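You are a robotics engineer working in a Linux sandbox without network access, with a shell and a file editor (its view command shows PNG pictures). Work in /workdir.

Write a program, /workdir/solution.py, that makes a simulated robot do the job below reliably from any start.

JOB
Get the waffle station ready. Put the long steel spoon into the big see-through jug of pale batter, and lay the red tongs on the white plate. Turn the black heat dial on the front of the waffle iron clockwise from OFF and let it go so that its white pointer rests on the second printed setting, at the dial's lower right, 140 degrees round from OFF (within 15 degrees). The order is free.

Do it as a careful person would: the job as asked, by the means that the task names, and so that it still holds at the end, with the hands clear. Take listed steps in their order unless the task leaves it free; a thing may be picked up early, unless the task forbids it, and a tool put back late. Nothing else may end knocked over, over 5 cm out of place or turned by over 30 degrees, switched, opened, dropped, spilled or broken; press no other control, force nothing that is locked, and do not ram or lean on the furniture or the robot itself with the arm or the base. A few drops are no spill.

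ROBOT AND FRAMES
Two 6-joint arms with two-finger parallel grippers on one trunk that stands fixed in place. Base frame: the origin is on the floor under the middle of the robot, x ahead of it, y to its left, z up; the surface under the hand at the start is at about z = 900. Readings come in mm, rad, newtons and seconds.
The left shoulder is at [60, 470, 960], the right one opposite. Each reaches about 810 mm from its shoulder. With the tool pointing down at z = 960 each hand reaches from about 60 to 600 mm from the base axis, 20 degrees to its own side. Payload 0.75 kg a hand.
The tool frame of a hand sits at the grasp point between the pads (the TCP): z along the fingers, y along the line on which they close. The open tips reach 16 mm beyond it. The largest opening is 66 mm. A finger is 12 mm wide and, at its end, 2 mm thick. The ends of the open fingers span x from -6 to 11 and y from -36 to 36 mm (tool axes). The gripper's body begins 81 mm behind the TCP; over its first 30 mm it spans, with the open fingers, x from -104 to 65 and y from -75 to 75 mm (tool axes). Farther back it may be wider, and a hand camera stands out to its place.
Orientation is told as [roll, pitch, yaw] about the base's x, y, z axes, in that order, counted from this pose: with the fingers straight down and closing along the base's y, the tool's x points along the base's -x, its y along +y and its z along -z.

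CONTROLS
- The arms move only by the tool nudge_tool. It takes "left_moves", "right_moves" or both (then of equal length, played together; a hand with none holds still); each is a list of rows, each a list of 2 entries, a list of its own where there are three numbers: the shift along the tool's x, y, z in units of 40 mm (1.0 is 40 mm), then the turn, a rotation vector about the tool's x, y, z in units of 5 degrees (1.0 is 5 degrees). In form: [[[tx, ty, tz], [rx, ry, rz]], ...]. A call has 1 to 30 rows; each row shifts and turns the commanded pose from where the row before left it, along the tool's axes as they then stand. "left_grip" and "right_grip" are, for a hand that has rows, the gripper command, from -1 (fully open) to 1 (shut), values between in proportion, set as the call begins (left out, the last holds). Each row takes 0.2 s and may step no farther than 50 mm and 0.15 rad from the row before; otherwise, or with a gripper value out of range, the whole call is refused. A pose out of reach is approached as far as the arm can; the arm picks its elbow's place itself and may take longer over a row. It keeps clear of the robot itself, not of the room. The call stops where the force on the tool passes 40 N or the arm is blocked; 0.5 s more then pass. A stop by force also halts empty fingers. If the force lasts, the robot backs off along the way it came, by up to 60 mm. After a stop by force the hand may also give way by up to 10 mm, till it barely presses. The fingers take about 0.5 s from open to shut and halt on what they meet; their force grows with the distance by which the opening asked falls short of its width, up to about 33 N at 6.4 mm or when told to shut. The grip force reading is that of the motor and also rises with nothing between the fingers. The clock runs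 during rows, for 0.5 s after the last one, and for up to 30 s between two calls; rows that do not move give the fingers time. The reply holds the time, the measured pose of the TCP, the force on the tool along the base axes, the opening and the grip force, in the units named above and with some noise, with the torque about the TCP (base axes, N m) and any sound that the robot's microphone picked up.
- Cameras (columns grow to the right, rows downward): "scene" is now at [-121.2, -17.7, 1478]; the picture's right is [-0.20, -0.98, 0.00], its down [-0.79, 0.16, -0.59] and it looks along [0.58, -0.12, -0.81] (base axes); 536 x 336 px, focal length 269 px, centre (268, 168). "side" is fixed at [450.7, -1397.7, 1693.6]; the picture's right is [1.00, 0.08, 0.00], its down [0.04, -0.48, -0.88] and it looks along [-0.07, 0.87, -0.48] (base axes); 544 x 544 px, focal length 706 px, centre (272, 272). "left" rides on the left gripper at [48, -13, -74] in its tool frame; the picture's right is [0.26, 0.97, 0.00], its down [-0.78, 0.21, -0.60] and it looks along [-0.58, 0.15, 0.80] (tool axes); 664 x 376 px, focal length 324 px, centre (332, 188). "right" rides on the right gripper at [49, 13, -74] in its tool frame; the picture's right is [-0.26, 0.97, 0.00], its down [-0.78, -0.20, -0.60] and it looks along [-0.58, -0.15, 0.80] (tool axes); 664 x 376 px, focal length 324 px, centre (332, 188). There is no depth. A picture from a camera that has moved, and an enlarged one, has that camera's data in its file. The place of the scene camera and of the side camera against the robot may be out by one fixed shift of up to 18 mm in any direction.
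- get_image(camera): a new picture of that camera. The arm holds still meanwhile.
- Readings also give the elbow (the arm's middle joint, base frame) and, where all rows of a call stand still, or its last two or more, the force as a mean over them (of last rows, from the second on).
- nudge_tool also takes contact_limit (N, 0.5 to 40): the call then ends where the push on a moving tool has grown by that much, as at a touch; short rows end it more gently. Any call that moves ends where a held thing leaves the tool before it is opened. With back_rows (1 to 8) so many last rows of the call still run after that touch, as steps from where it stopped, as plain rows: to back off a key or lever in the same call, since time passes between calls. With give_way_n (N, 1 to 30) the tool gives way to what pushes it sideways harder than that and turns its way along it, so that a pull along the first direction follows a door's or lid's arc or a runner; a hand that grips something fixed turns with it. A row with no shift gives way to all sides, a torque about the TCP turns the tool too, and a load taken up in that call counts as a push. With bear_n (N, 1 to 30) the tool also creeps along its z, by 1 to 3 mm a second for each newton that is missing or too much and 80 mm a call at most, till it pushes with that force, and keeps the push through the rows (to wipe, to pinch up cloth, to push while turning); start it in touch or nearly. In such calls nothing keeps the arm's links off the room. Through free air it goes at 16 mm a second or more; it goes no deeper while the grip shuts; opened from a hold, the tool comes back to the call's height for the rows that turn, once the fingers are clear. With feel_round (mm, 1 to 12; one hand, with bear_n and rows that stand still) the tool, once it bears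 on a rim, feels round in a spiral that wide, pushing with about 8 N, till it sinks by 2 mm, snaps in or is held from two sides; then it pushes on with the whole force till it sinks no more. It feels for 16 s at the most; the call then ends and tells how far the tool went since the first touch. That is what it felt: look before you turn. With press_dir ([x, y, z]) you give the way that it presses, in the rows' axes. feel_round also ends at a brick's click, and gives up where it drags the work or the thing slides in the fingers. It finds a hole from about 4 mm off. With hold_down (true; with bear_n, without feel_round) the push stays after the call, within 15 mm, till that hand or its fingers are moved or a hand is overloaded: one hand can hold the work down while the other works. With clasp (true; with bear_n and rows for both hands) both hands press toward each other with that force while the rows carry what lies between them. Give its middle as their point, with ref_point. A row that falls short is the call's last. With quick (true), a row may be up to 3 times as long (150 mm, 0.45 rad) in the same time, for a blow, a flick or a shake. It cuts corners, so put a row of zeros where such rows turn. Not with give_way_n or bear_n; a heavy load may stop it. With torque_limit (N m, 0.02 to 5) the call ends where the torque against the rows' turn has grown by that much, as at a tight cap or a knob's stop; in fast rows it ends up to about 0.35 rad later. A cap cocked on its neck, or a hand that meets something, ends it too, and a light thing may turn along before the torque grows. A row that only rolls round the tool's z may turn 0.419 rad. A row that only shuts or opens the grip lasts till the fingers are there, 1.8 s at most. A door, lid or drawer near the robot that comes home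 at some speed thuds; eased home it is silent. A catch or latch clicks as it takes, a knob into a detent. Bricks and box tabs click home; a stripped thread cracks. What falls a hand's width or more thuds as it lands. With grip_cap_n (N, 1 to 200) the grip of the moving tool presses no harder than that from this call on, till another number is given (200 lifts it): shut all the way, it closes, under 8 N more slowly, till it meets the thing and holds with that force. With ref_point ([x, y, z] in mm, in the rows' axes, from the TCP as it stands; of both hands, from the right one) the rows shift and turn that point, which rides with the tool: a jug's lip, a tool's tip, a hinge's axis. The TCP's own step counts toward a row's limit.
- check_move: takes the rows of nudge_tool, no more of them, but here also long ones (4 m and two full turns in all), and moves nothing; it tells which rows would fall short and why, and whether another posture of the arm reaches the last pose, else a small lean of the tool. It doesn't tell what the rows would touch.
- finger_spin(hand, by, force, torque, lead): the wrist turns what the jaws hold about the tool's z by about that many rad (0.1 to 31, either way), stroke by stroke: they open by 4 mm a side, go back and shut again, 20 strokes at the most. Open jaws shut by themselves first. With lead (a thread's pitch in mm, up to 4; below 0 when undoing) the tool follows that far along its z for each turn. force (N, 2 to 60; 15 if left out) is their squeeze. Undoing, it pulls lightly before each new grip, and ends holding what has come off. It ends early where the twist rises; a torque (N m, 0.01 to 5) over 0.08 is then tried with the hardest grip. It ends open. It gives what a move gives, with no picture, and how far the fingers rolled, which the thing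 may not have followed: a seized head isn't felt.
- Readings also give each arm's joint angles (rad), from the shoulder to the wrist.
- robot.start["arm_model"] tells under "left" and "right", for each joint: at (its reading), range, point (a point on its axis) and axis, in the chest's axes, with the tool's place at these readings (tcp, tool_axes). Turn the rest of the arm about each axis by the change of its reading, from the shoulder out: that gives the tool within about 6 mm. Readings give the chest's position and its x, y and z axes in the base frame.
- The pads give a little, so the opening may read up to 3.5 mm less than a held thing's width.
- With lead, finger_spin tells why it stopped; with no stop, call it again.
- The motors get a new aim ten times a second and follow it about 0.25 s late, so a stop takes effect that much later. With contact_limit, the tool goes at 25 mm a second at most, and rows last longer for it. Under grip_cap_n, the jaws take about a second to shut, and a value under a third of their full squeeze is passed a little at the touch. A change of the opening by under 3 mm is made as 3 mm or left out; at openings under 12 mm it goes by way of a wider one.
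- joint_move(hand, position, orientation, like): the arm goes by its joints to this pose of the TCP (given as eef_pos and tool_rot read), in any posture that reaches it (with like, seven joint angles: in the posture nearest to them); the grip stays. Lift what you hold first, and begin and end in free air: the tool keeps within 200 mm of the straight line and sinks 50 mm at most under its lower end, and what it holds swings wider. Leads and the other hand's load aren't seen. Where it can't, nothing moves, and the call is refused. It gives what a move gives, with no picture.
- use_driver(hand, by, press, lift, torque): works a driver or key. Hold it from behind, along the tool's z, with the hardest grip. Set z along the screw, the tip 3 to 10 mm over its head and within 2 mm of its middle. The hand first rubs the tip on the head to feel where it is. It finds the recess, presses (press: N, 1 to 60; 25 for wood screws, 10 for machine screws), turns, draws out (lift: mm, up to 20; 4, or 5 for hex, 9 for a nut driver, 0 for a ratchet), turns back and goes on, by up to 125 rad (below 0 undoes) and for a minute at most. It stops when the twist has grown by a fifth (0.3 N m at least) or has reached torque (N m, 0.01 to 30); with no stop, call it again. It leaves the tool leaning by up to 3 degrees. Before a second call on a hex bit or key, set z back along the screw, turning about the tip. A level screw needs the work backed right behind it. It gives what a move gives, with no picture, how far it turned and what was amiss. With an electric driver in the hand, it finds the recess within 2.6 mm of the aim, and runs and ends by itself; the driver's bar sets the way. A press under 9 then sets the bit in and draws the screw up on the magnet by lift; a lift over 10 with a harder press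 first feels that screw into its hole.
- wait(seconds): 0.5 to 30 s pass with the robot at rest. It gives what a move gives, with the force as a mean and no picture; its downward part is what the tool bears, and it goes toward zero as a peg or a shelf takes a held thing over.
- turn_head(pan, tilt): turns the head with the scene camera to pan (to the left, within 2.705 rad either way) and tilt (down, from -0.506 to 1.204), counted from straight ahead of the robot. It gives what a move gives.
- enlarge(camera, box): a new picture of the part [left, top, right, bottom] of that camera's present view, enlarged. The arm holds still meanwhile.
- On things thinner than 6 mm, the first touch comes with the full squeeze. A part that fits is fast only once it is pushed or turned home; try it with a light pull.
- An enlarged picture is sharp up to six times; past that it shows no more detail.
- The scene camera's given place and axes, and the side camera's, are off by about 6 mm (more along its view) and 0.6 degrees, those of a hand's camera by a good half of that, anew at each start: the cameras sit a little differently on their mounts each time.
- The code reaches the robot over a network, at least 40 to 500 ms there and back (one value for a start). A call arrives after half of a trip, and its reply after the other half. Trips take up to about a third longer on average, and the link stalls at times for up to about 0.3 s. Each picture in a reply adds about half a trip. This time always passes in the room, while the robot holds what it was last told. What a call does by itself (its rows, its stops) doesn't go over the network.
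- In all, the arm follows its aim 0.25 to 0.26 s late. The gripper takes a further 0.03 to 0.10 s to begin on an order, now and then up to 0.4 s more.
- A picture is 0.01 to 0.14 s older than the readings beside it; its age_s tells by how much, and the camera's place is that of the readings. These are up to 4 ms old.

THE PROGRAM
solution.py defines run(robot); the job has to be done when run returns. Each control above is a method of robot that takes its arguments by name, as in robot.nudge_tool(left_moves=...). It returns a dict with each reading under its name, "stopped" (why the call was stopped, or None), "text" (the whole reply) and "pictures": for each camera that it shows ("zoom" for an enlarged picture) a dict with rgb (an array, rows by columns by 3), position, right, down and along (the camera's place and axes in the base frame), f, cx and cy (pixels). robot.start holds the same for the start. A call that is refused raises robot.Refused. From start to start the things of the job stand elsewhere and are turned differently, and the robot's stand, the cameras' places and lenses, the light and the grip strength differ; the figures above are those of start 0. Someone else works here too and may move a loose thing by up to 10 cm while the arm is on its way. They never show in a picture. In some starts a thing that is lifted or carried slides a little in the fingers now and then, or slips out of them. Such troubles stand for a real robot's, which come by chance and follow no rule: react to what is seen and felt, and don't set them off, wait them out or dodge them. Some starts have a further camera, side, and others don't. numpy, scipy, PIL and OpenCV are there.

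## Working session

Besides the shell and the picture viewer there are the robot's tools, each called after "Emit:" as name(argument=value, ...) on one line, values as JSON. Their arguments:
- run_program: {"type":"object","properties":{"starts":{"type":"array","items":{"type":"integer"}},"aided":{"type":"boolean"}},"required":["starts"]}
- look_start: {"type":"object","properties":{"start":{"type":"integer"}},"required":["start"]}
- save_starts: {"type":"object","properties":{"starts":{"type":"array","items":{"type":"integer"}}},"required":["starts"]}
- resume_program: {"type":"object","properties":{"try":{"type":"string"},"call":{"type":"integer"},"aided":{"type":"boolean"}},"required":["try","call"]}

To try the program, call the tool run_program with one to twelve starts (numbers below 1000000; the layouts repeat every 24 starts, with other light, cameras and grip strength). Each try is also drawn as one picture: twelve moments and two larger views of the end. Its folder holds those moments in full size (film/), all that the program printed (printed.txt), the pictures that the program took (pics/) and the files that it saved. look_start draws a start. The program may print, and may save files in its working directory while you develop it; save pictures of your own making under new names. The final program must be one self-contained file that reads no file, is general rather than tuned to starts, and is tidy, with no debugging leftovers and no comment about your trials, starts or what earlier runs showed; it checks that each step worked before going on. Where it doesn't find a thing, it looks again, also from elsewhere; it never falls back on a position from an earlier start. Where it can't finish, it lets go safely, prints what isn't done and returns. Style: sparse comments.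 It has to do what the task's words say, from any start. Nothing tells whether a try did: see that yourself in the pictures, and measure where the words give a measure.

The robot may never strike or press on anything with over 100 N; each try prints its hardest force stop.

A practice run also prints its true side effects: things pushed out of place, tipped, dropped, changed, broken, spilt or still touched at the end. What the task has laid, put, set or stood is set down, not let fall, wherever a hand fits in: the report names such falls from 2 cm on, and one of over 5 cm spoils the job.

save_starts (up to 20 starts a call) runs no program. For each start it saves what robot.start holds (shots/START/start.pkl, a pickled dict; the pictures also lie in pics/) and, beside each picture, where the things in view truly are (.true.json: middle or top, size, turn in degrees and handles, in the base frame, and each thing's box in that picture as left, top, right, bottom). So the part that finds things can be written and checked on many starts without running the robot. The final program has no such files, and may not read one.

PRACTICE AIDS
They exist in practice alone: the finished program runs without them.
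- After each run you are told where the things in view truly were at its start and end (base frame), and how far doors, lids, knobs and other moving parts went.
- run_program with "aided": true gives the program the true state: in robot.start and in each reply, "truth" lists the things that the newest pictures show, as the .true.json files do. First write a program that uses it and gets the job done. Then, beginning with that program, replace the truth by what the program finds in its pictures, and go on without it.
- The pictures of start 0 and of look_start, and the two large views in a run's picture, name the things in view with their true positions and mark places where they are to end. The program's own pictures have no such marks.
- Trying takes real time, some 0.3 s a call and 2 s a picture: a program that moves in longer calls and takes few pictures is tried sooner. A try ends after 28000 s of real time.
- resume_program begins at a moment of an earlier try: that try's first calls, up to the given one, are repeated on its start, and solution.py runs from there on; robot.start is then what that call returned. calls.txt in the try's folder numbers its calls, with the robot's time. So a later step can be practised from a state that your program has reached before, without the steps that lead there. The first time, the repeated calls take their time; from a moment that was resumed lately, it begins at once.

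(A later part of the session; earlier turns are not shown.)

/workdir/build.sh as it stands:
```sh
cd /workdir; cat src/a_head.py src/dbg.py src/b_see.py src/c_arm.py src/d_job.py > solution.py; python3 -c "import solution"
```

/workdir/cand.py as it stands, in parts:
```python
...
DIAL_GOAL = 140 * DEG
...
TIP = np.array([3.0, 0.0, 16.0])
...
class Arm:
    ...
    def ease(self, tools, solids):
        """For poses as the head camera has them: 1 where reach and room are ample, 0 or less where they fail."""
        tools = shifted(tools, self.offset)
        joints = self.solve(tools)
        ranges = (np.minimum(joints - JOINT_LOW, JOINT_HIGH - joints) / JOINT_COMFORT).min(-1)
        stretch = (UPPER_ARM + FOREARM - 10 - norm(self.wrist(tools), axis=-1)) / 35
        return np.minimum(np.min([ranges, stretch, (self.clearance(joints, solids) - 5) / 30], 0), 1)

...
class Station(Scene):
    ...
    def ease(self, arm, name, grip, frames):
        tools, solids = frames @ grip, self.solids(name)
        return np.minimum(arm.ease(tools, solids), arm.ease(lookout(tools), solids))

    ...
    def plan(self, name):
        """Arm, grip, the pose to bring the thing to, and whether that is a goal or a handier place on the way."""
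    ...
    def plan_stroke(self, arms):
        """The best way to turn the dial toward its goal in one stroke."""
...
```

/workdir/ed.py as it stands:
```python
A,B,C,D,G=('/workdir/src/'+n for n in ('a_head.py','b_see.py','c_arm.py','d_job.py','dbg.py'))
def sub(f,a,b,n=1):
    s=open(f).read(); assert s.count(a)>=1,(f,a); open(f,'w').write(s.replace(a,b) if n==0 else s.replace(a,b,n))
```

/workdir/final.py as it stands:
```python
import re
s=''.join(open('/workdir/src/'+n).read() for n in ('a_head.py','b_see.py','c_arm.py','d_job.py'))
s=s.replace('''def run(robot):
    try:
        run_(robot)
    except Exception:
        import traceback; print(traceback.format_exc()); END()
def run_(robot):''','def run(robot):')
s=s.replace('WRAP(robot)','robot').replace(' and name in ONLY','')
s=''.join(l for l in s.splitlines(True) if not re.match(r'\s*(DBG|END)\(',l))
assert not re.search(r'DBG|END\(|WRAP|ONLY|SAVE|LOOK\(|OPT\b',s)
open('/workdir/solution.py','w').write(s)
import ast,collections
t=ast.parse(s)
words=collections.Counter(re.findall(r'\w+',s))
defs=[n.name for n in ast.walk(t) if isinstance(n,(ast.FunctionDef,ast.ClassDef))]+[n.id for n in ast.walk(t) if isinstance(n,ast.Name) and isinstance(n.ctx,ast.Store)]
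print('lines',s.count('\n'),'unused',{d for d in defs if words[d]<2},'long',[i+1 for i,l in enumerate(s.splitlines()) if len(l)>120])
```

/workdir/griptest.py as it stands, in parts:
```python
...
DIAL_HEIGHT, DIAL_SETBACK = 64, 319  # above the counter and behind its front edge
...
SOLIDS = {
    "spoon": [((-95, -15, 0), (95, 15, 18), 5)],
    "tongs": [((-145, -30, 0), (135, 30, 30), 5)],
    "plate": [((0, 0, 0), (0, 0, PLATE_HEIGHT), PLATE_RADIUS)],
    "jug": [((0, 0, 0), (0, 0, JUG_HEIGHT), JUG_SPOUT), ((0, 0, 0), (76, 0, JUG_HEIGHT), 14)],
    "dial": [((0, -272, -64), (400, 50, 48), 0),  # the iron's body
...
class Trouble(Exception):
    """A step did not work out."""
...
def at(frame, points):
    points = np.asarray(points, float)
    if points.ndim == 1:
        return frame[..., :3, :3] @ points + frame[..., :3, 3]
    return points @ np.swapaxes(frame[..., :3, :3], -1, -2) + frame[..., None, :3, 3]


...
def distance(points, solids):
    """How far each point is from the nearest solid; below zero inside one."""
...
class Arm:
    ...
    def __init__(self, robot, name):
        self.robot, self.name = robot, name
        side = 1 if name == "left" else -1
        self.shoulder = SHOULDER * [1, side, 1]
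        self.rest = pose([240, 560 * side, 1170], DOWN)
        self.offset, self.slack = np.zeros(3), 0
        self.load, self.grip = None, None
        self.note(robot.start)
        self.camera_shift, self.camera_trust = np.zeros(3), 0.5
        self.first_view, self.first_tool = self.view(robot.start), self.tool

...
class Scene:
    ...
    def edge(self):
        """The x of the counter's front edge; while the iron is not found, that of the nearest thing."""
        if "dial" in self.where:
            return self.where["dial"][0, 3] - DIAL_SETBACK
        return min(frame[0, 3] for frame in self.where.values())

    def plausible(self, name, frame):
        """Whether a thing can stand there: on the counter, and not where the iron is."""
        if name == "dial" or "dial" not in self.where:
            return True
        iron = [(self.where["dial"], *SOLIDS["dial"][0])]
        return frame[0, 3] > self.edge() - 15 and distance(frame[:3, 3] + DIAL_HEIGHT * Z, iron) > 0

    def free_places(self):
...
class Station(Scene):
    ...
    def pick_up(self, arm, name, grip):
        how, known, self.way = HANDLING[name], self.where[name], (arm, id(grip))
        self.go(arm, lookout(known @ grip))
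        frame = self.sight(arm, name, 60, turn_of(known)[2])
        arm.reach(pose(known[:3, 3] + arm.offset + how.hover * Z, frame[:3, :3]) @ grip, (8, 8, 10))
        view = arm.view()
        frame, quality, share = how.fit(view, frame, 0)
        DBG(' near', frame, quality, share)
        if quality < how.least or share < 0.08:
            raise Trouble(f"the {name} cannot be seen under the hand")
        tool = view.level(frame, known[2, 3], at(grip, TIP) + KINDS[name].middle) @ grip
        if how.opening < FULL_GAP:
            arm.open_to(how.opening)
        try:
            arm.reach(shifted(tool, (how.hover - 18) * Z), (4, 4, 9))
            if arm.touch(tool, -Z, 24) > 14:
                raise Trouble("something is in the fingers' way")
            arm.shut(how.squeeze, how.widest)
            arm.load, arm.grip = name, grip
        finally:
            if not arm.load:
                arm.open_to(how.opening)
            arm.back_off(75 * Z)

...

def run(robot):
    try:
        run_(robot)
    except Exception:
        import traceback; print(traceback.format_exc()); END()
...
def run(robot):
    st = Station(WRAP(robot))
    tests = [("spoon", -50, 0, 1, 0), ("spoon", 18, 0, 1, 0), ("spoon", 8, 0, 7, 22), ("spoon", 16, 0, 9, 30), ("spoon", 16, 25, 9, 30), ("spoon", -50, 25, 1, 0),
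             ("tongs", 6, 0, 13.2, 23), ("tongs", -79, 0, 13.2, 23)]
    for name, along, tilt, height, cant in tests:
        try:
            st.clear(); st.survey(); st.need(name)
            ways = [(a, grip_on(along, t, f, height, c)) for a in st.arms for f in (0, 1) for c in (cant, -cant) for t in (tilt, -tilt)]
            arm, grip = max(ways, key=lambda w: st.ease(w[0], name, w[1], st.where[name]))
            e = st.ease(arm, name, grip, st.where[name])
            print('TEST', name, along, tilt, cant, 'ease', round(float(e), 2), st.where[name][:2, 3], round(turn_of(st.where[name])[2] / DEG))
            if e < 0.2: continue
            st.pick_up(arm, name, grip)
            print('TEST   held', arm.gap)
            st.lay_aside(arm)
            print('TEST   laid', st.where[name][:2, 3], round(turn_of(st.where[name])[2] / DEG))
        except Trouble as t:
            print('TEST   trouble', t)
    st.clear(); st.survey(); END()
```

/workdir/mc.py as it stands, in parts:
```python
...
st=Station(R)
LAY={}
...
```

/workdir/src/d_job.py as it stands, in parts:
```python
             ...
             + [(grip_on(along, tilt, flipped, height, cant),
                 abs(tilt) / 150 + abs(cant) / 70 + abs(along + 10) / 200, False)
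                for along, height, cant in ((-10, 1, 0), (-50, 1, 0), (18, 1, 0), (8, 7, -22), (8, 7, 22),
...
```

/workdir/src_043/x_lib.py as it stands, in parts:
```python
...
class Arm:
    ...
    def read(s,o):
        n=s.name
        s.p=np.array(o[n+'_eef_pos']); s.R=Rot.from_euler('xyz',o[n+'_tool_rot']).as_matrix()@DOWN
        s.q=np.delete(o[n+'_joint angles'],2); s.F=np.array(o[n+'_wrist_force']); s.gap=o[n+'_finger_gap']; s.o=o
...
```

```bash
cd /workdir && awk '/TEST spoon 16 0 30/,/TEST tongs -79/' runs/044_start7200/printed.txt | grep -v "spot \(dial\|plate\|jug\)\|pointer\|shaft\|reach err" | cut -c1-190 | sed 's/\[548.0, 168.0, 973.0\]//'
```

```text
TEST spoon 16 0 30 ease 1.0 [341.7  96. ] 32
  travel left [[281.0, 97.0, 1026.0]]
     #81 t129.0 l 18 {} [ 277.8  102.9 1024.5] F [ 2. -2.  7.] gap 66.00 0.00  0.00 [336.0, 94.0, 909.0] 
 sight spoon 0.87 [333.5  85.9 901.8][ 0.   0.  33.4] [ -8.2 -10.1   1.8]
     #83 t132.3 l 9 {} [345.6  97.5 958.3] F [-10.  10.  -2.] gap 66.00 0.10  0.00 [336.0, 94.0, 909.0] 
 near [339.7  90.9 901.8][ 0.   0.  34.1] 0.96 0.59
     #85 t134.0 l 2 {'_grip': 0.03} [347.4  95.8 959.1] F [-4.  2.  1.] gap 32.00 0.00  0.00 [336.0, 94.0, 909.0] 
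     #86 t135.2 l 3 {} [348.  109.9 939.7] F [ 1. -4.  7.] gap 32.00 0.10  0.00 [336.0, 94.0, 909.0] 
     #87 t136.4 l 2 {} [350.7 108.8 941.3] F [-10.  11.  -0.] gap 32.00 0.10  0.00 [336.0, 94.0, 909.0] 
     #88 t137.9 l 4 {'ear_n': 5.0} [354.4 105.5 935. ] F [-1. -1.  6.] gap 32.00 0.10  0.00 [336.0, 94.0, 909.0] 
     #89 t139.3 l 4 {'ear_n': 5.0} [355.2 104.8 925.8] F [ 1. -2. 11.] gap 32.20 0.10  0.00 [336.0, 94.0, 909.0] 
     #90 t140.8 l 4 {'ear_n': 5.0} [355.1 104.9 925.7] F [ 0. -0. 10.] gap 31.90 0.10  0.00 [336.0, 94.0, 909.0] 
   touch [ 3.2 -3.4  2.8]
     #91 t142.9 l 6 {'cap_n': 22.0, '_grip': 1.0} [355.1 104.9 924.3] F [ 3. -3.  6.] gap 1.40 20.90  0.00 [335.0, 95.0, 914.0] 
     #92 t145.8 l 11 {} [354.2 105.4 997.3] F [ -1.   1. -10.] gap 1.20 21.00  0.00 [334.0, 96.0, 987.0] 
TEST   held 1.2
  travel left [[354.0, 109.0, 1033.0]]
     #93 t147.3 l 3 {} [ 355.1  108.2 1034.9] F [  1.   1. -10.] gap 1.60 20.80  0.00 [338.0, 95.0, 1024.0] 
     #94 t150.6 l 13 {} [351.  109.4 947.5] F [ 3. -2.  6.] gap 1.40 21.00  0.00 [334.0, 96.0, 936.0] 
     #95 t152.2 l 4 {'ear_n': 5.0} [351.6 108.3 935.8] F [ 2. -3.  6.] gap 1.40 21.10  0.00 [335.0, 96.0, 925.0] 
     #96 t153.7 l 4 {'ear_n': 5.0} [351.6 108.2 924.2] F [ 3. -3.  7.] gap 1.60 21.40  0.00 [335.0, 95.0, 914.0] 
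     #97 t155.2 l 4 {'ear_n': 5.0} [352.2 107.7 922.5] F [ 3. -4. 10.] gap 0.10 20.70  0.00 [335.0, 96.0, 914.0] 
TEST   trouble the spoon slipped out of the fingers
  travel left [[285.0, 379.0, 1170.0], [240.0, 560.0, 1170.0]]
     #98 t159.9 l 19 {} [ 238.7  561.  1173.1] F [10.  4.  9.] gap 0.10 21.20  0.00 [213.0, 565.0, 1170.0] 
     #99 t161.4 l 2 {'_grip': -1.0} [ 236.6  561.2 1173.3] F [ 9.  3. 11.] gap 65.80 0.00  0.00 [192.0, 560.0, 884.0]  heard: thud
 spot tongs [ 404.3 -145.3  900. ] 0.98 [ 421.6 -150.3  880.7][  0.    0.  -65.5]
 spot spoon [341.7  96.  900. ] 0.23 [331.1  33.7 929.7][  0.    0.  -88.8]
 spot spoon [390.6 -83.2 900. ] 0.76 [382.9 -84.8 910.7][  0.    0.  126.5]
TEST spoon 16 25 30 ease 0.52 [392.1 -86.4] 126
  travel right [[329.0, -199.0, 1093.0], [367.0, -126.0, 1045.0]]
     #112 t180.0 r 24 {} [ 366.1 -123.2 1046.1] F [ -8. -13.  -4.] gap 66.00 0.10  0.00 [192.0, 560.0, 884.0] 
 sight spoon 0.78 [386.6 -86.6 902.7][  0.   0. 122.] [-5.5 -0.3  2.7]
     #114 t183.8 r 9 {} [369.7 -67.1 956.9] F [ -6. -17.  -1.] gap 66.00 0.10  0.00 [192.0, 560.0, 884.0] 
 near [385.6 -90.9 902.7][  0.    0.  121.5] 0.76 0.53
     #116 t185.4 r 2 {'_grip': 0.03} [369.4 -66.1 957. ] F [ -5. -13.  -2.] gap 32.00 0.00  0.00 [192.0, 560.0, 884.0] 
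     #117 t186.5 r 2 {} [367.5 -71.4 940.8] F [-0.  5.  8.] gap 31.90 0.10  0.00 [192.0, 560.0, 884.0] 
     #118 t188.0 r 4 {'ear_n': 5.0} [368.1 -71.4 940.6] F [-1.  4. 11.] gap 31.70 0.10  0.00 [192.0, 560.0, 884.0] 
     #119 t189.5 r 4 {'ear_n': 5.0} [368.1 -71.5 940.5] F [-1.  5. 10.] gap 31.60 0.10  0.00 [192.0, 560.0, 884.0] 
   touch [ 0.2  0.3 20. ]
     #120 t190.6 r 2 {'_grip': 0.03} [368.1 -71.5 940.5] F [ 0.  4. 12.] gap 31.40 0.10  0.00 [192.0, 560.0, 884.0] 
     #121 t193.7 r 12 {} [ 369.   -71.2 1013.3] F [-0.  0. -9.] gap 32.00 0.00  0.00 [192.0, 560.0, 884.0] 
TEST   trouble something is in the fingers' way
  travel right [[311.0, -201.0, 1093.0], [240.0, -560.0, 1170.0]]
     #122 t199.7 r 25 {} [ 238.6 -561.8 1168.9] F [ 2. -0. -8.] gap 32.00 0.00  0.00 [192.0, 560.0, 884.0] 
     #123 t201.1 r 2 {'_grip': -1.0} [ 237.8 -561.5 1169.6] F [ 4. -1. -5.] gap 66.00 0.00  0.00 [192.0, 560.0, 884.0] 
 spot tongs [ 404.3 -145.4  900. ] 0.98 [ 421.6 -150.1  880.7][  0.    0.  -65.6]
 spot spoon [392.1 -86.4 900. ] 0.78 [379.3 -86.  916.8][  0.    0.  126.4]
TEST spoon -50 25 0 ease 0.47 [393.8 -88.5] 126
  travel right [[320.0, -296.0, 1129.0], [443.0, -155.0, 1049.0]]
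     #129 t210.8 r 26 {} [ 438.9 -153.4 1049.6] F [-16. -18. -10.] gap 66.00 0.10  0.00 [192.0, 560.0, 884.0] 
 sight spoon 0.76 [339.2 -24.7 875.3][  0.    0.  106.4] [-54.6  63.9 -24.7]
     #131 t214.7 r 12 {} [361.3 -76.9 946.8] F [-13. -23.  -5.] gap 66.00 0.20  0.00 [192.0, 560.0, 884.0] 
 near [346.  -18.7 875.3][  0.    0.  106.2] 0.64 0.83
     #133 t216.3 r 2 {'_grip': 0.03} [360.9 -76.5 946.6] F [ -8. -15.  -1.] gap 32.00 0.00  0.00 [192.0, 560.0, 884.0] 
     #134 t217.7 r 3 {} [360.  -65.2 937.6] F [-12. -25.   1.] gap 31.90 0.00  0.00 [192.0, 560.0, 884.0] 
     #135 t218.8 r 2 {} [360.5 -63.5 937.4] F [-12. -26.   4.] gap 32.00 0.10  0.00 [192.0, 560.0, 884.0] 
     #136 t219.8 r 2 {} [360.  -63.7 937.2] F [ -3. -11.  12.] gap 32.20 0.30  0.00 [192.0, 560.0, 884.0] 
     #137 t221.0 r 2 {} [359.7 -63.9 937. ] F [ 8.  4. 18.] gap 32.40 0.80  0.00 [192.0, 560.0, 884.0] 
     #138 t222.6 r 4 {'ear_n': 5.0} [358.8 -63.8 937.3] F [ 2. -7. 13.] gap 33.10 2.70  0.00 [192.0, 560.0, 884.0] 
     #139 t224.0 r 4 {'ear_n': 5.0} [358.6 -63.7 937.4] F [ -1. -13.  11.] gap 33.00 2.50  0.00 [192.0, 560.0, 884.0] 
   touch [ 2.4 -1.6 23.2]
     #140 t225.2 r 2 {'_grip': 0.03} [358.5 -63.7 937.4] F [ -2. -12.  11.] gap 32.80 1.30  0.00 [192.0, 560.0, 884.0] 
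     #141 t227.8 r 10 {} [350.8 -56.4 997.2] F [-5. -8. -2.] gap 32.00 0.20  0.00 [192.0, 560.0, 884.0] 
TEST   trouble something is in the fingers' way
  travel right [[272.0, -201.0, 1069.0], [240.0, -560.0, 1170.0]]
     #142 t233.6 r 24 {} [ 236.9 -563.4 1171.2] F [10. -4.  9.] gap 32.00 0.10  0.00 [192.0, 560.0, 884.0] 
     #143 t234.8 r 2 {'_grip': -1.0} [ 235.1 -563.9 1171.3] F [ 4. -5.  3.] gap 66.00 0.10  0.00 [192.0, 560.0, 884.0] 
 spot tongs [ 404.3 -145.2  900. ] 0.98 [ 420.6 -148.9  880.7][  0.    0.  -65.6]
 spot spoon [393.8 -88.5 900. ] 0.82 [375.9 -87.8 922.8][  0.    0.  126.7]
TEST tongs 6 0 23 ease 1.0 [ 403.4 -144.1] -66
  travel right [[307.0, -171.0, 1066.0], [355.0, -99.0, 1034.0]]
     #149 t243.2 r 20 {} [ 351.2  -94.6 1035.3] F [ -9. -12.  -5.] gap 66.00 0.00  0.00 [192.0, 560.0, 884.0] 
 sight tongs 0.96 [ 398.8 -149.   893.1][  0.    0.  -68.4] [-4.6 -4.9 -6.9]
     #151 t246.3 r 9 {} [ 394.7 -156.7  974.2] F [11. 14.  0.] gap 66.00 0.10  0.00 [192.0, 560.0, 884.0] 
 near [ 403.3 -148.   893.1][  0.    0.  -68.4] 0.94 0.67
     #153 t247.7 r 2 {} [ 396.3 -157.2  958.8] F [2. 2. 6.] gap 66.00 0.00  0.00 [192.0, 560.0, 884.0] 
     #154 t249.2 r 4 {'ear_n': 5.0} [ 397.  -157.3  947. ] F [0. 2. 7.] gap 66.00 0.00  0.00 [192.0, 560.0, 884.0] 
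     #155 t250.8 r 4 {'ear_n': 5.0} [ 397.2 -157.4  935.4] F [2. 2. 7.] gap 66.00 0.10  0.00 [192.0, 560.0, 884.0] 
     #156 t252.2 r 4 {'ear_n': 5.0} [ 397.9 -157.5  927.7] F [ 1.  2. 18.] gap 66.00 0.00  0.00 [192.0, 560.0, 884.0] 
     #157 t253.7 r 4 {'ear_n': 5.0} [ 397.6 -157.6  927.8] F [-2. -1.  6.] gap 65.80 0.10  0.00 [192.0, 560.0, 884.0] 
   touch [-0.7 -1.  -0.1]
     #158 t256.2 r 6 {'cap_n': 200.0, '_grip': 1.0} [ 398.3 -157.1  928.7] F [1. 1. 6.] gap 3.40 21.00  0.00 [192.0, 560.0, 884.0] 
     #159 t259.1 r 11 {} [ 397.7 -157.8 1000.2] F [  1.   2. -10.] gap 3.40 20.80  0.00 [192.0, 560.0, 884.0] 
TEST   held 3.4
  travel right [[347.0, -213.0, 1038.0]]
     #160 t261.1 r 5 {} [ 350.4 -212.5 1036.7] F [11. 11.  2.] gap 3.40 20.40  0.00 [192.0, 560.0, 884.0] 
     #161 t263.6 r 9 {} [ 346.2 -213.3  955.4] F [ 1. -1.  6.] gap 3.40 21.00  0.00 [192.0, 560.0, 884.0] 
     #162 t265.1 r 4 {'ear_n': 5.0} [ 346.2 -213.1  943.9] F [1. 1. 5.] gap 3.40 21.00  0.00 [192.0, 560.0, 884.0] 
     #163 t266.6 r 4 {'ear_n': 5.0} [ 346.3 -212.8  932.5] F [-0. -1.  5.] gap 3.40 21.40  0.00 [192.0, 560.0, 884.0] 
     #164 t268.1 r 4 {'ear_n': 5.0} [ 347.4 -212.1  929.6] F [ 1. -0. 13.] gap 3.20 21.00  0.00 [192.0, 560.0, 884.0] 
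     #165 t269.6 r 4 {'ear_n': 5.0} [ 347.4 -212.   929.6] F [ 1. -3.  8.] gap 3.40 20.60  0.00 [192.0, 560.0, 884.0] 
   touch [-0.1  0.5  1.7]
     #166 t270.9 r 2 {'_grip': 0.26} [ 346.5 -212.5  928.6] F [-1. -1.  6.] gap 24.70 1.20  0.00 [192.0, 560.0, 884.0] 
     #167 t272.2 r 2 {'_grip': -0.37} [ 346.5 -212.7  927.7] F [-2. -3.  3.] gap 44.80 0.00  0.00 [192.0, 560.0, 884.0] 
     #168 t273.4 r 2 {'_grip': -1.0} [ 347.3 -211.9  928.5] F [2. 2. 7.] gap 64.70 0.00  0.00 [192.0, 560.0, 884.0] 
     #169 t276.3 r 11 {} [ 348.1 -210.3 1001.8] F [  2.   1. -10.] gap 65.80 0.20  0.00 [192.0, 560.0, 884.0] 
TEST   laid [ 353. -200.] -45
  travel right [[240.0, -560.0, 1170.0]]
     #170 t280.0 r 14 {} [ 238.7 -562.2 1170.7] F [ 2. -0. -7.] gap 65.80 0.00  0.00 [192.0, 560.0, 884.0] 
 spot tongs [ 353. -200.  900.] 0.94 [ 370.9 -180.5  893.1][  0.    0.  -34.4]
 spot spoon [395.8 -91.4 900. ] 0.61 [ 335.2 -140.5  915.6][  0.    0.  154.2]
 spot spoon [ 353.3 -147.2  900. ] 0.63 [ 316.  -162.7  904.7][  0.    0.  141.7]
 spot spoon [ 387.1 -222.7  900. ] 0.63 [ 387.6 -223.2  901.5][  0.    0.  -43.1]
 spot spoon [ 314.9 -162.5  900. ] 0.63 [ 325.  -137.2  896.9][  0.    0.  153.4]
 spot spoon [ 352.5 -152.9  900. ] 0.66 [ 306.2 -157.5  908.6][  0.    0.  139.2]
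 spot spoon [235.9 -68.5 900. ] 0.68 [229.  -73.5 887.8][  0.   0. -87.]
 spot spoon [236.6 286.8 900. ] 0.60 [222.2 235.8 874.2][ 0.   0.  86.8]
TEST tongs -79 0 23 ease 1.0 [ 365.3 -178.4] -34
```

View /workdir/runs/044_start7200/film.png

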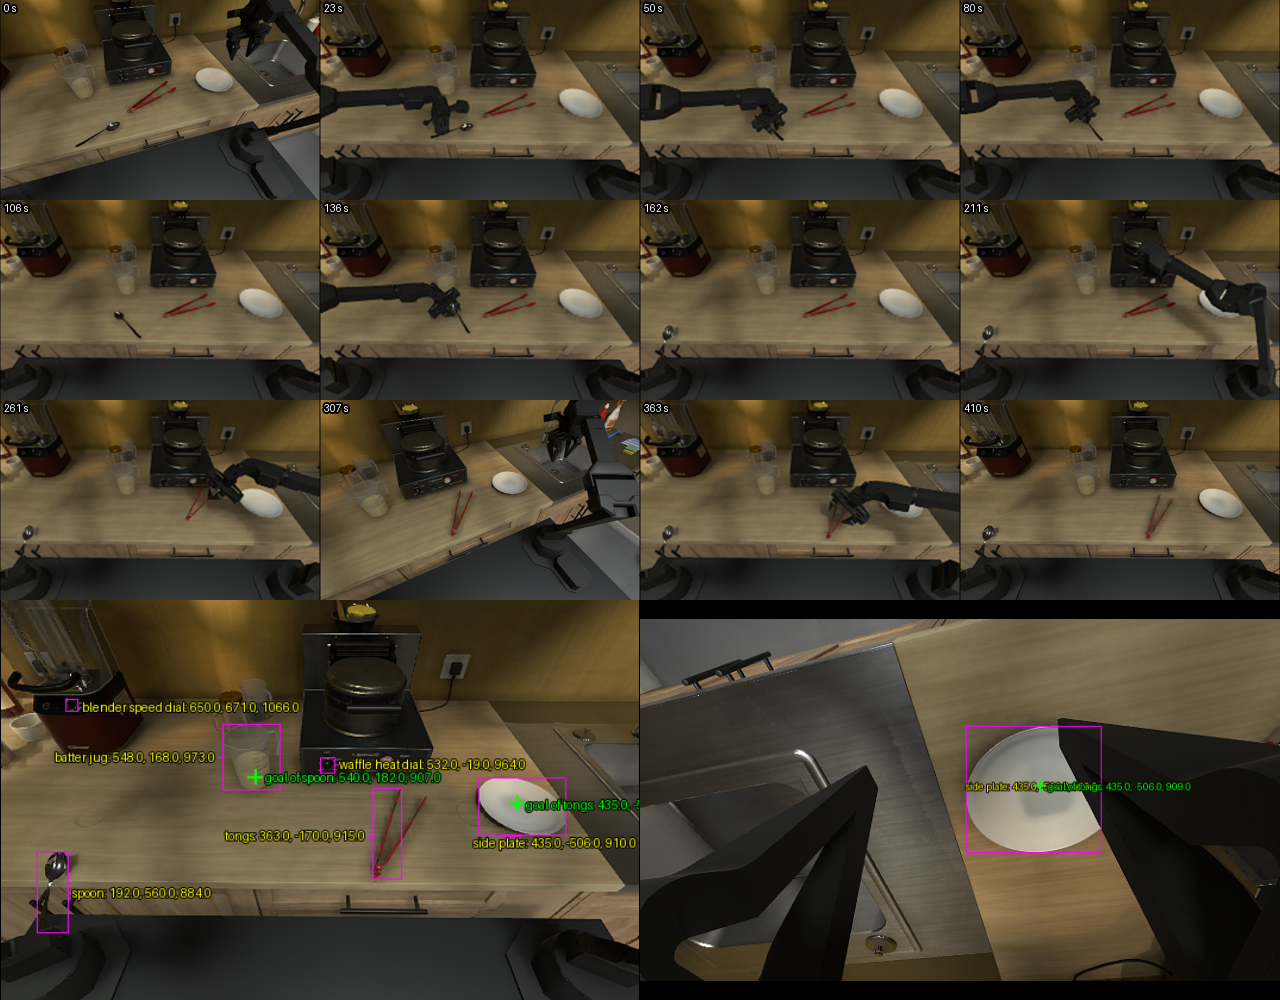

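```bash
cd /workdir && echo "--- with message"; grep -H "held thing" runs/*/printed.txt | grep "#" | sed 's/runs.//; s/.printed.txt//' | cut -c1-190; echo "--- before a gap-based loss"; grep -H -B1 "slipped out" runs/*/printed.txt | grep "#" | sed 's/runs.//; s/.printed.txt//' | cut -c1-190; sed -n '/    def send/,/    def move/p' src/c_arm.py
```

```text
--- with message
014_start13:     #39 t61.8 r 17 {} [ 305.2 -201.9 1031.2] F [0. 0. 2.] gap 0.00 16.50 stopped in row 15 (right hand): the held thing left the tool; the comm 0.00
017_start1:     #53 t87.0 l 26 {} [ 501.    90.9 1041. ] F [-1.  2. -1.] gap 0.00 16.10 stopped in row 3 (left hand): the held thing left the tool; the comman 62.40 stops so far: 1, the hard
019_start1:     #104 t186.5 l 9 {} [352.5 150.3 938.4] F [ 3. -6.  2.] gap 0.00 15.70 stopped in row 5 (left hand): the held thing left the tool; the comman 141.00
019_start14:     #57 t82.7 r 20 {} [503.3 -12.7 962.6] F [2. 6. 3.] gap 0.00 21.70 stopped in row 14 (right hand): the held thing left the tool; the comm 19.80
019_start17:     #61 t102.5 r 20 {} [504.7 -58.4 953.1] F [0. 1. 0.] gap 0.00 23.50 stopped in row 9 (right hand): the held thing left the tool; the comma 0.20
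019_start17:     #82 t144.2 r 19 {} [503.6 -60.2 953.1] F [-5. -8. -2.] gap 0.00 1.10 stopped in row 8 (right hand): the held thing left the tool; the comma 0.00
019_start17:     #103 t186.7 r 19 {} [506.4 -56.8 960.2] F [0. 3. 1.] gap 0.00 23.20 stopped in row 13 (right hand): the held thing left the tool; the comm 28.60
019_start17:     #158 t287.9 r 15 {} [503.6 -58.2 955. ] F [ -6. -11.  -2.] gap 0.00 0.60 stopped in row 4 (right hand): the held thing left the tool; the comma 19.00
019_start17:     #177 t325.2 r 16 {} [504.1 -59.9 949. ] F [1. 3. 1.] gap 0.00 11.90 stopped in row 6 (right hand): the held thing left the tool; the comma 0.00
019_start17:     #196 t361.8 r 16 {} [503.6 -58.6 954.1] F [ 4. 11.  3.] gap 0.00 3.40 stopped in row 5 (right hand): the held thing left the tool; the comma 12.80
019_start5:     #121 t235.6 l 30 {} [ 280.   124.9 1076.9] F [ 1. -8.  5.] gap 0.00 22.40 stopped in row 4 (left hand): the held thing left the tool; the comman 148.00
023_start1:     #63 t92.1 l 21 {} [510.5  44.1 967.3] F [ 1. -3.  1.] gap 0.00 16.90 stopped in row 13 (left hand): the held thing left the tool; the comma 68.20
028_start27:     #85 t143.1 l 11 {} [359.7 335.3 955.9] F [ 3. -2.  1.] gap 0.00 26.30 stopped in row 8 (left hand): the held thing left the tool; the comman 138.40
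031_start38:     #118 t202.1 l 30 {} [ 301.1  146.8 1203.2] F [ 1. -2.  2.] gap 0.00 21.60 stopped in row 10 (left hand): the held thing left the tool; the comma  heard: thud
031_start41:     #61 t96.6 r 20 {} [504.8 -62.  952. ] F [3. 5. 1.] gap 0.00 25.70 stopped in row 10 (right hand): the held thing left the tool; the comm 
031_start41:     #86 t142.8 r 19 {} [506.5 -58.7 961.6] F [-1. -2. -0.] gap 0.00 26.10 stopped in row 13 (right hand): the held thing left the tool; the comm 
032_start57:     #117 t204.1 l 10 {} [294.8 347.1 972.4] F [-0.  0. -0.] gap 0.00 26.00 stopped in row 8 (left hand): the held thing left the tool; the comman 
032_start60:     #119 t203.9 l 11 {} [279.7 193.4 953.2] F [-1. -3.  1.] gap 0.00 26.20 stopped in row 7 (left hand): the held thing left the tool; the comman 
033_start78:     #125 t203.8 l 11 {} [289.5 253.6 988.1] F [-3.  6. -3.] gap 0.00 25.30 stopped in row 11 (left hand): the held thing left the tool; the comma 
036_start1226:     #114 t205.0 l 30 {} [ 414.8  404.1 1194.8] F [ 2. -2.  2.] gap 0.00 25.90 stopped in row 17 (left hand): the held thing left the tool; the comma  heard: thud, thud
036_start1232:     #88 t169.3 r 4 {} [546.1 -12.1 978.6] F [-6. -8. -0.] gap 0.00 25.90 stopped in row 4 (right hand): the held thing left the tool; the comma 
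044_start7203:     #150 t289.7 l 11 {} [412.7 444.6 962.5] F [ 1. -1.  1.] gap 0.00 13.80 stopped in row 9 (left hand): the held thing left the tool; the comman 0.00 [353.0, 440.0, 909.0] [5
044_start7203:     #196 t378.9 l 8 {} [ 316.3   32.6 1018.1] F [ 1. -1.  1.] gap 0.00 26.00 stopped in row 5 (left hand): the held thing left the tool; the comman 0.00 [353.0, 440.0, 909.0] 
--- before a gap-based loss
014_start13-     #39 t61.8 r 17 {} [ 305.2 -201.9 1031.2] F [0. 0. 2.] gap 0.00 16.50 stopped in row 15 (right hand): the held thing left the tool; the comm 0.00
019_start1-     #104 t186.5 l 9 {} [352.5 150.3 938.4] F [ 3. -6.  2.] gap 0.00 15.70 stopped in row 5 (left hand): the held thing left the tool; the comman 141.00
019_start1-     #126 t232.6 l 9 {} [356.1 157.7 979.7] F [-1.  0. -9.] gap 1.80 20.60  141.00
019_start5-     #121 t235.6 l 30 {} [ 280.   124.9 1076.9] F [ 1. -8.  5.] gap 0.00 22.40 stopped in row 4 (left hand): the held thing left the tool; the comman 148.00
028_start27-     #85 t143.1 l 11 {} [359.7 335.3 955.9] F [ 3. -2.  1.] gap 0.00 26.30 stopped in row 8 (left hand): the held thing left the tool; the comman 138.40
031_start38-     #118 t202.1 l 30 {} [ 301.1  146.8 1203.2] F [ 1. -2.  2.] gap 0.00 21.60 stopped in row 10 (left hand): the held thing left the tool; the comma  heard: thud
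032_start57-     #117 t204.1 l 10 {} [294.8 347.1 972.4] F [-0.  0. -0.] gap 0.00 26.00 stopped in row 8 (left hand): the held thing left the tool; the comman 
032_start60-     #119 t203.9 l 11 {} [279.7 193.4 953.2] F [-1. -3.  1.] gap 0.00 26.20 stopped in row 7 (left hand): the held thing left the tool; the comman 
033_start78-     #125 t203.8 l 11 {} [289.5 253.6 988.1] F [-3.  6. -3.] gap 0.00 25.30 stopped in row 11 (left hand): the held thing left the tool; the comma 
036_start1226-     #114 t205.0 l 30 {} [ 414.8  404.1 1194.8] F [ 2. -2.  2.] gap 0.00 25.90 stopped in row 17 (left hand): the held thing left the tool; the comma  heard: thud, thud
044_start7200-     #97 t155.2 l 4 {'ear_n': 5.0} [352.2 107.7 922.5] F [ 3. -4. 10.] gap 0.10 20.70  0.00 [335.0, 96.0, 914.0] [548.0, 168.0, 973.0]
044_start7203-     #150 t289.7 l 11 {} [412.7 444.6 962.5] F [ 1. -1.  1.] gap 0.00 13.80 stopped in row 9 (left hand): the held thing left the tool; the comman 0.00 [353.0, 440.0, 909.0] [5
044_start7203-     #196 t378.9 l 8 {} [ 316.3   32.6 1018.1] F [ 1. -1.  1.] gap 0.00 26.00 stopped in row 5 (left hand): the held thing left the tool; the comman 0.00 [353.0, 440.0, 909.0] 
    def send(self, rows, **options):
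        reply = self.robot.nudge_tool(**{self.name + "_moves": rows}, **options)
        self.note(reply)
        if reply["stopped"]:
            self.slack = 0
        if self.load and self.gap < EMPTY_GAP:
            lost, self.load = self.load, None
            raise Trouble(f"the {lost} slipped out of the fingers")
        return reply["stopped"]

    def move(self, path, stride=30):
```

```bash
cd /workdir && python3 - <<'E'
from ed import *
sub(C,'''            lost, self.load = self.load, None
            raise Trouble(f"the {lost} slipped out of the fingers")
''','''            if "left the tool" in reply["text"]:
                lost, self.load = self.load, None
                raise Trouble(f"the {lost} slipped out of the fingers")
            if self.firm:  # a thin part may still be between the pads
                self.firm = False
                raise Trouble(f"the hold on the {self.load} is doubtful")
''')
sub(C,"self.load, self.grip = None, None","self.load, self.grip, self.firm = None, None, False")
sub(D,"arm.load, arm.grip = name, grip","arm.load, arm.grip, arm.firm = name, grip, True")
sub(D,'''and not where the iron is."""''','''and not where another one is."""''')
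sub(D,'''        iron = [(self.where["dial"], *SOLIDS["dial"][0])]
        return frame[0, 3] > self.edge() - 15 and distance(frame[:3, 3] + DIAL_HEIGHT * Z, iron) > 0
''','''        others = ["dial", "tongs"] if name == "spoon" and "tongs" in self.seen else ["dial"]
        taken = [(self.where[other], *SOLIDS[other][0]) for other in others]
        return frame[0, 3] > self.edge() - 15 and distance(at(frame, 20 * Z), taken) > 0
''')
sub(C,'''if "left the tool" in reply["text"]:''','''if "left the tool" in (reply["stopped"] or ""):''')
E
bash build.sh; python3 - <<'E'
s=open('/workdir/griptest.py').read(); t=s[s.rindex('def run(robot):'):]
t=t.replace(', ("tongs", -79, 0, 13.2, 23)',', ("tongs", -49, 0, 13.2, 23)').replace('("spoon", 18, 0, 1, 0),','("spoon", 18, 25, 1, 0), ("spoon", 8, 25, 7, 22), ("spoon", 16, 0, 9, 30),')
open('/workdir/solution.py','a').write('\n\n'+t)
E
```

```text
(no output)
```

Emit:
run_program(starts=[7200,7204,7208], aided=true)

```text
start 7200: the program ran to its end; ended at 485 s after 292 calls; force stops 0; side effects: none; picture: runs/045_start7200/film.png
truly, at the start (base frame, mm): spoon middle [264.0, 119.0, 909.0], turned -73.0 degrees; batter jug middle [548.0, 168.0, 973.0], turned -60.0 degrees; tongs middle [415.0, -139.0, 915.0], turned -65.0 degrees; side plate middle [435.0, -506.0, 910.0], turned -44.0 degrees; waffle heat dial middle [532.0, -19.0, 964.0], turned to 0.0 degrees (shut 0.0, open 210.0)
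truly, at the end (base frame, mm): spoon middle [285.0, 147.0, 909.0], turned 63.0 degrees; batter jug middle [548.0, 168.0, 973.0], turned -60.0 degrees; tongs middle [422.0, -144.0, 915.0], turned -76.0 degrees; side plate middle [435.0, -506.0, 910.0], turned -44.0 degrees; waffle heat dial middle [532.0, -19.0, 964.0], turned to 0.0 degrees (shut 0.0, open 210.0); blender speed dial middle [650.0, 671.0, 1066.0], turned to 0.0 degrees (shut 0.0, open 120.0)
truly, parts that move: waffle heat dial turns from 0 (shut) to 210 (open) degrees: 0 at the start, 0 to 0 on the way, 0 at the end; blender speed dial turns from 0 (shut) to 120 (open) degrees: 0 at the start, 0 to 0 on the way, 0 at the end; top counter unit drawer slides from 0 (shut) to 475 (open) mm: 0 at the start, 0 to 0 on the way, 0 at the end; second counter unit drawer slides from 0 (shut) to 475 (open) mm: 0 at the start, 0 to 0 on the way, 0 at the end; waffle iron lid turns from 0 (shut) to 86 (open) degrees: -0 at the start, -0 to -0 on the way, -0 at the end
                                                                                                                                                                                                                                                                                                                                                                                                                                                                                                                                                                                                                                                                                                                                                                                                                                                                                                                                                                                                                                                                                                                                                                                                                                                                                                                                                                                                        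                                                                                                                                                                                                                                                                                                                                                                                                                                                                                                                                                                                                                                                                                                                                                                                                                                                                                                                                                                                                                                                                                                                                                                                          .

start 7204: the program ran to its end; ended at 446 s after 278 calls; force stops 0; side effects: none; picture: runs/045_start7204/film.png
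truly, at the start (base frame, mm): spoon middle [292.0, 230.0, 909.0], turned -26.0 degrees; batter jug middle [533.0, 183.0, 973.0], turned 178.0 degrees; tongs middle [355.0, -84.0, 915.0], turned -43.0 degrees; side plate middle [385.0, -463.0, 910.0], turned 122.0 degrees; waffle heat dial middle [532.0, -19.0, 964.0], turned to 0.0 degrees (shut 0.0, open 210.0); blender speed dial middle [650.0, 671.0, 1066.0], turned to 0.0 degrees (shut 0.0, open 120.0)
truly, at the end (base frame, mm): spoon middle [359.0, 265.0, 909.0], turned 164.0 degrees; batter jug middle [533.0, 183.0, 973.0], turned 178.0 degrees; tongs middle [281.0, -105.0, 915.0], turned 103.0 degrees; side plate middle [385.0, -463.0, 910.0], turned 122.0 degrees; waffle heat dial middle [532.0, -19.0, 964.0], turned to 0.0 degrees (shut 0.0, open 210.0); blender speed dial middle [650.0, 671.0, 1066.0], turned to 0.0 degrees (shut 0.0, open 120.0)
truly, parts that move: waffle heat dial turns from 0 (shut) to 210 (open) degrees: 0 at the start, 0 to 0 on the way, 0 at the end; blender speed dial turns from 0 (shut) to 120 (open) degrees: 0 at the start, 0 to 0 on the way, 0 at the end; right counter cupboard door turns from 0 (shut) to 108 (open) degrees: 0 at the start, 0 to 0 on the way, 0 at the end; top counter unit drawer slides from 0 (shut) to 475 (open) mm: 0 at the start, 0 to 0 on the way, 0 at the end; waffle iron lid turns from 0 (shut) to 86 (open) degrees: -0 at the start, -0 to -0 on the way, -0 at the end; second counter unit drawer slides from 0 (shut) to 475 (open) mm: 0 at the start, 0 to 0 on the way, 0 at the end
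                                                                                                                                                                                                                                                                                                                                                                                                                                                                                                                                                                                                                                                                                                                                                                                                                                                                                                                                                                                                                                                                                                                                                                                                                                                                                                                                                                                                                                                                                                                                                                                                                                                                                                                                                                                                                                                                                                                                                                                                                                                                                                                                                                                                                                                                                                                                                                                                                                                                                                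                                                                                                  .

start 7208: the program ran to its end; ended at 426 s after 265 calls; force stops 0; side effects: none; picture: runs/045_start7208/film.png
truly, at the start (base frame, mm): spoon middle [326.0, 217.0, 909.0], turned 89.0 degrees; batter jug middle [593.0, 244.0, 973.0], turned -175.0 degrees; tongs middle [363.0, -196.0, 915.0], turned -124.0 degrees; side plate middle [362.0, -484.0, 910.0], turned -22.0 degrees; waffle heat dial middle [582.0, -19.0, 964.0], turned to 0.0 degrees (shut 0.0, open 210.0)
truly, at the end (base frame, mm): spoon middle [340.0, 187.0, 909.0], turned 44.0 degrees; batter jug middle [593.0, 244.0, 973.0], turned -175.0 degrees; tongs middle [369.0, -78.0, 915.0], turned 60.0 degrees; side plate middle [362.0, -484.0, 910.0], turned -22.0 degrees; waffle heat dial middle [582.0, -19.0, 964.0], turned to 0.0 degrees (shut 0.0, open 210.0)
truly, parts that move: waffle heat dial turns from 0 (shut) to 210 (open) degrees: 0 at the start, 0 to 0 on the way, 0 at the end; top counter unit drawer slides from 0 (shut) to 475 (open) mm: 0 at the start, 0 to 0 on the way, 0 at the end; right counter cupboard door turns from 0 (shut) to 108 (open) degrees: 0 at the start, 0 to 0 on the way, 0 at the end; second counter unit drawer slides from 0 (shut) to 475 (open) mm: 0 at the start, 0 to 0 on the way, 0 at the end; waffle iron lid turns from 0 (shut) to 86 (open) degrees: -0 at the start, -0 to -0 on the way, -0 at the end
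                                                                                                                                                                                                                                                                                                                                                                                                                                                                                                                                                                                                                                                                                                                                                                                                                                                                                                                                                                                                                                                                                                                                                                                                                                                                                                                                                                                                                                                                                                                                                                                                                                                                                                                                                                                                                                                                                                                                                                                                                                                                                                                                                                                                                                                                                                                                                                                                                                                                                                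                                                                                                  .
```

```bash
cd /workdir && cp solution.py griptest.py; cp final_043.py solution.py; for d in runs/045_*; do echo $d; grep TEST $d/printed.txt | tr '\n' ' ' | sed 's/TEST   //g; s/TEST /\n/g'; grep -i -c thud $d/printed.txt; done
```

```text
runs/045_start7200

spoon -50 0 0 ease 1.0 [268.9 120.9] -73 held 10.2 laid [307.8 150. ] 45 
spoon 18 25 0 ease 1.0 [306.9 145. ] 46 held 3.8 laid [308. 150.] 45 
spoon 8 25 22 ease 0.99 [306. 144.] 46 held 1.7 laid [307.7 150. ] 45 
spoon 16 0 30 ease 1.0 [317.3 141.5] 69 held 1.7 laid [308. 150.] 45 
spoon 8 0 22 ease 1.0 [304.2 148.2] 51 held 1.7 laid [307.9 150. ] 45 
spoon 16 0 30 ease 1.0 [308.7 146.5] 54 held 1.4 laid [308. 150.] 45 
spoon 16 25 30 ease 0.77 [307.3 153.5] 47 held 2.0 laid [307.8 150. ] 45 
spoon -50 25 0 ease 1.0 [314.6 142.5] 50 held 1.7 laid [307.9 150. ] 45 
tongs 6 0 23 ease 1.0 [ 404.4 -145.5] -66 held 3.4 laid [ 403. -150.] -90 
tongs -49 0 23 ease 1.0 [ 423.  -141.8] -80 held 12.7 laid [ 402.8 -150. ] -90 0
runs/045_start7204

spoon -50 0 0 ease 1.0 [293.3 225.4] -26 held 10.4 laid [301.6 250. ] 45 
spoon 18 25 0 ease 1.0 [307. 247.] 49 trouble the fingers found no proper hold 
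spoon 8 25 22 ease 0.99 [310.9 243.9] 47 held 5.3 laid [346.6 250. ] 180 
spoon 16 0 30 ease 1.0 [361.2 257.3] 180 held 5.3 laid [346.6 250. ] 180 
spoon 8 0 22 ease 1.0 [358.  252.8] -179 held 5.3 laid [346.6 250. ] 180 
spoon 16 0 30 ease 1.0 [356.9 252. ] -179 held 5.3 laid [346.6 250. ] 180 
spoon 16 25 30 ease 0.77 [359.5 260.5] -179 trouble the spoon slipped out of the fingers 
spoon -50 25 0 ease 1.0 [361.  259.7] 178 trouble the spoon slipped out of the fingers 
tongs 6 0 23 ease 1.0 [348.7 -94.4] -43 held 10.5 laid [ 346.5 -100. ] 45 
tongs -49 0 23 ease 1.0 [340.  -87.5] 51 held 12.2 laid [ 301.5 -100. ] 90 0
runs/045_start7208

spoon -50 0 0 ease 1.0 [312.9 223. ] 89 trouble the spoon cannot be seen under the hand 
spoon 18 25 0 ease 1.0 [366.3 230.9] 81 held 4.8 laid [381.9 250. ] 45 
spoon 8 25 22 ease 0.99 [373.2 249. ] 42 held 5.5 laid [381.9 250. ] 45 
spoon 16 0 30 ease 1.0 [378.5 247.2] 46 trouble the fingers found no proper hold 
spoon 8 0 22 ease 1.0 [378.1 252.2] 55 held 1.5 laid [381.9 250. ] 45 
spoon 16 0 30 ease 1.0 [378.1 246. ] 61 held 4.4 laid [382. 250.] 45 
spoon 16 25 30 ease 0.77 [375.8 250.5] 44 held 5.2 laid [381.9 250. ] 45 
spoon -50 25 0 ease 1.0 [381.5 237.6] 44 held 10.0 laid [337. 200.] 45 
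tongs 6 0 23 ease 1.0 [ 337.7 -178.5] -123 held 3.0 laid [ 337. -150.] -90 
tongs -49 0 23 ease 1.0 [ 367.9 -146.3] -80 held 12.6 laid [ 381.8 -100. ] 45 0
```

```bash
cd /workdir && python3 - <<'E'
from ed import *
sub(D,"abs(along + 10) / 200","abs(along + 10) / 130")
E
python3 final.py; cp solution.py cand.py; cat > mc3.py <<'E'
from mc import *
for i in range(24):
    st.where=dict(LAY[i]); st.seen=set(st.where); st.pointer=0; o=[]
    for name in ('tongs','spoon'):
        for k in range(3):
            arm,grip,goal,final=st.plan(name)
            tip=at(grip,TIP); o.append(f"{name[0]}{arm.name[0]} {tip[0]:.0f} {np.round(grip[:3,2],1)+0} {grip[0,0]>0:d} e{st.ease(arm,name,grip,st.where[name]):.1f} {goal[:2,3].round()}")
            st.where[name]=goal
            if final: break
        if name=='tongs': s=st.plan_stroke(st.arms); o.append(f'd{s[0].name[0]} {s[1]} {s[2]}'); st.pointer=DIAL_GOAL
    print(i,' | '.join(o))
E
export OMP_NUM_THREADS=1 OPENBLAS_NUM_THREADS=1; python3 mc3.py final_043 > /tmp/a.txt & python3 mc3.py cand > /tmp/b.txt; wait; diff /tmp/a.txt /tmp/b.txt
bash build.sh; cat >> solution.py <<'E'


_pick, _clear, _done = Station.pick_up, Station.survey, set()
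def _p(self, arm, name, grip):
    global EMPTY_GAP
    _pick(self, arm, name, grip)
    if name not in _done:
        _done.add(name); EMPTY_GAP = 20
def _c(self):
    global EMPTY_GAP
    EMPTY_GAP = 0.5; _clear(self)
Station.pick_up, Station.survey = _p, _c
E
```

```text
lines 1373 unused {'run'} long []
3,4c3,4
< 2 tl 6 [ 0.3  0.  -1. ] 0 e1.0 [400.   0.] | tr 6 [-0.3  0.  -1. ] 1 e1.0 [ 369. -269.] | dl 0 29 | sl -24 [ 0.5  0.  -0.8] 1 e0.8 [667. 396.]
< 3 tr -19 [-0.3  0.  -1. ] 1 e0.8 [ 337. -298.] | dl 0 29 | sl -24 [ 0.5  0.  -0.8] 1 e0.6 [573. 281.]
---
> 2 tl 6 [ 0.3  0.  -1. ] 0 e1.0 [400.   0.] | tr 6 [-0.3  0.  -1. ] 1 e1.0 [ 369. -269.] | dl 0 29 | sl -24 [ 0.5  0.  -0.8] 1 e1.0 [667. 396.]
> 3 tr -19 [-0.3  0.  -1. ] 1 e0.8 [ 337. -298.] | dl 0 29 | sl -24 [ 0.5  0.  -0.8] 1 e1.0 [573. 281.]
6c6
< 5 tr 6 [ 0.  0. -1.] 1 e1.0 [ 445. -447.] | dl 0 29 | sl -24 [ 0.5  0.  -0.8] 1 e0.5 [553. 299.]
---
> 5 tr 6 [ 0.  0. -1.] 1 e1.0 [ 445. -447.] | dl 0 29 | sl -24 [ 0.5  0.  -0.8] 1 e0.7 [553. 299.]
15,16c15,16
< 14 tr 6 [ 0.  0. -1.] 1 e1.0 [ 360. -507.] | dl -5 29 | sl -10 [-0.4  0.  -0.9] 0 e1.0 [305. 100.] | sl -24 [ 0.5  0.  -0.8] 1 e1.0 [555. 155.]
< 15 tr 6 [ 0.3  0.  -1. ] 0 e0.9 [ 338. -261.] | dl 0 29 | sl -10 [-0.4  0.  -0.9] 0 e1.0 [305. 100.] | sl -24 [ 0.5  0.  -0.8] 1 e1.0 [527. 403.]
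---
> 14 tr 6 [ 0.  0. -1.] 1 e1.0 [ 360. -507.] | dl -5 29 | sl -10 [ 0.  0. -1.] 0 e1.0 [350. 150.] | sl -24 [ 0.5  0.  -0.8] 1 e1.0 [555. 155.]
> 15 tr 6 [ 0.3  0.  -1. ] 0 e0.9 [ 338. -261.] | dl 0 29 | sl -10 [ 0.  0. -1.] 1 e1.0 [400. 250.] | sl -24 [ 0.5  0.  -0.8] 1 e1.0 [527. 403.]
24c24
< 23 tr 6 [-0.3  0.  -1. ] 1 e1.0 [ 358. -249.] | dl -5 29 | sl -10 [ 0.  0. -1.] 0 e1.0 [305. 250.] | sl -24 [ 0.5  0.  -0.8] 1 e1.0 [539. 466.]
---
> 23 tr 6 [-0.3  0.  -1. ] 1 e1.0 [ 358. -249.] | dl -5 29 | sl -24 [ 0.5  0.  -0.8] 1 e1.0 [539. 466.]
```

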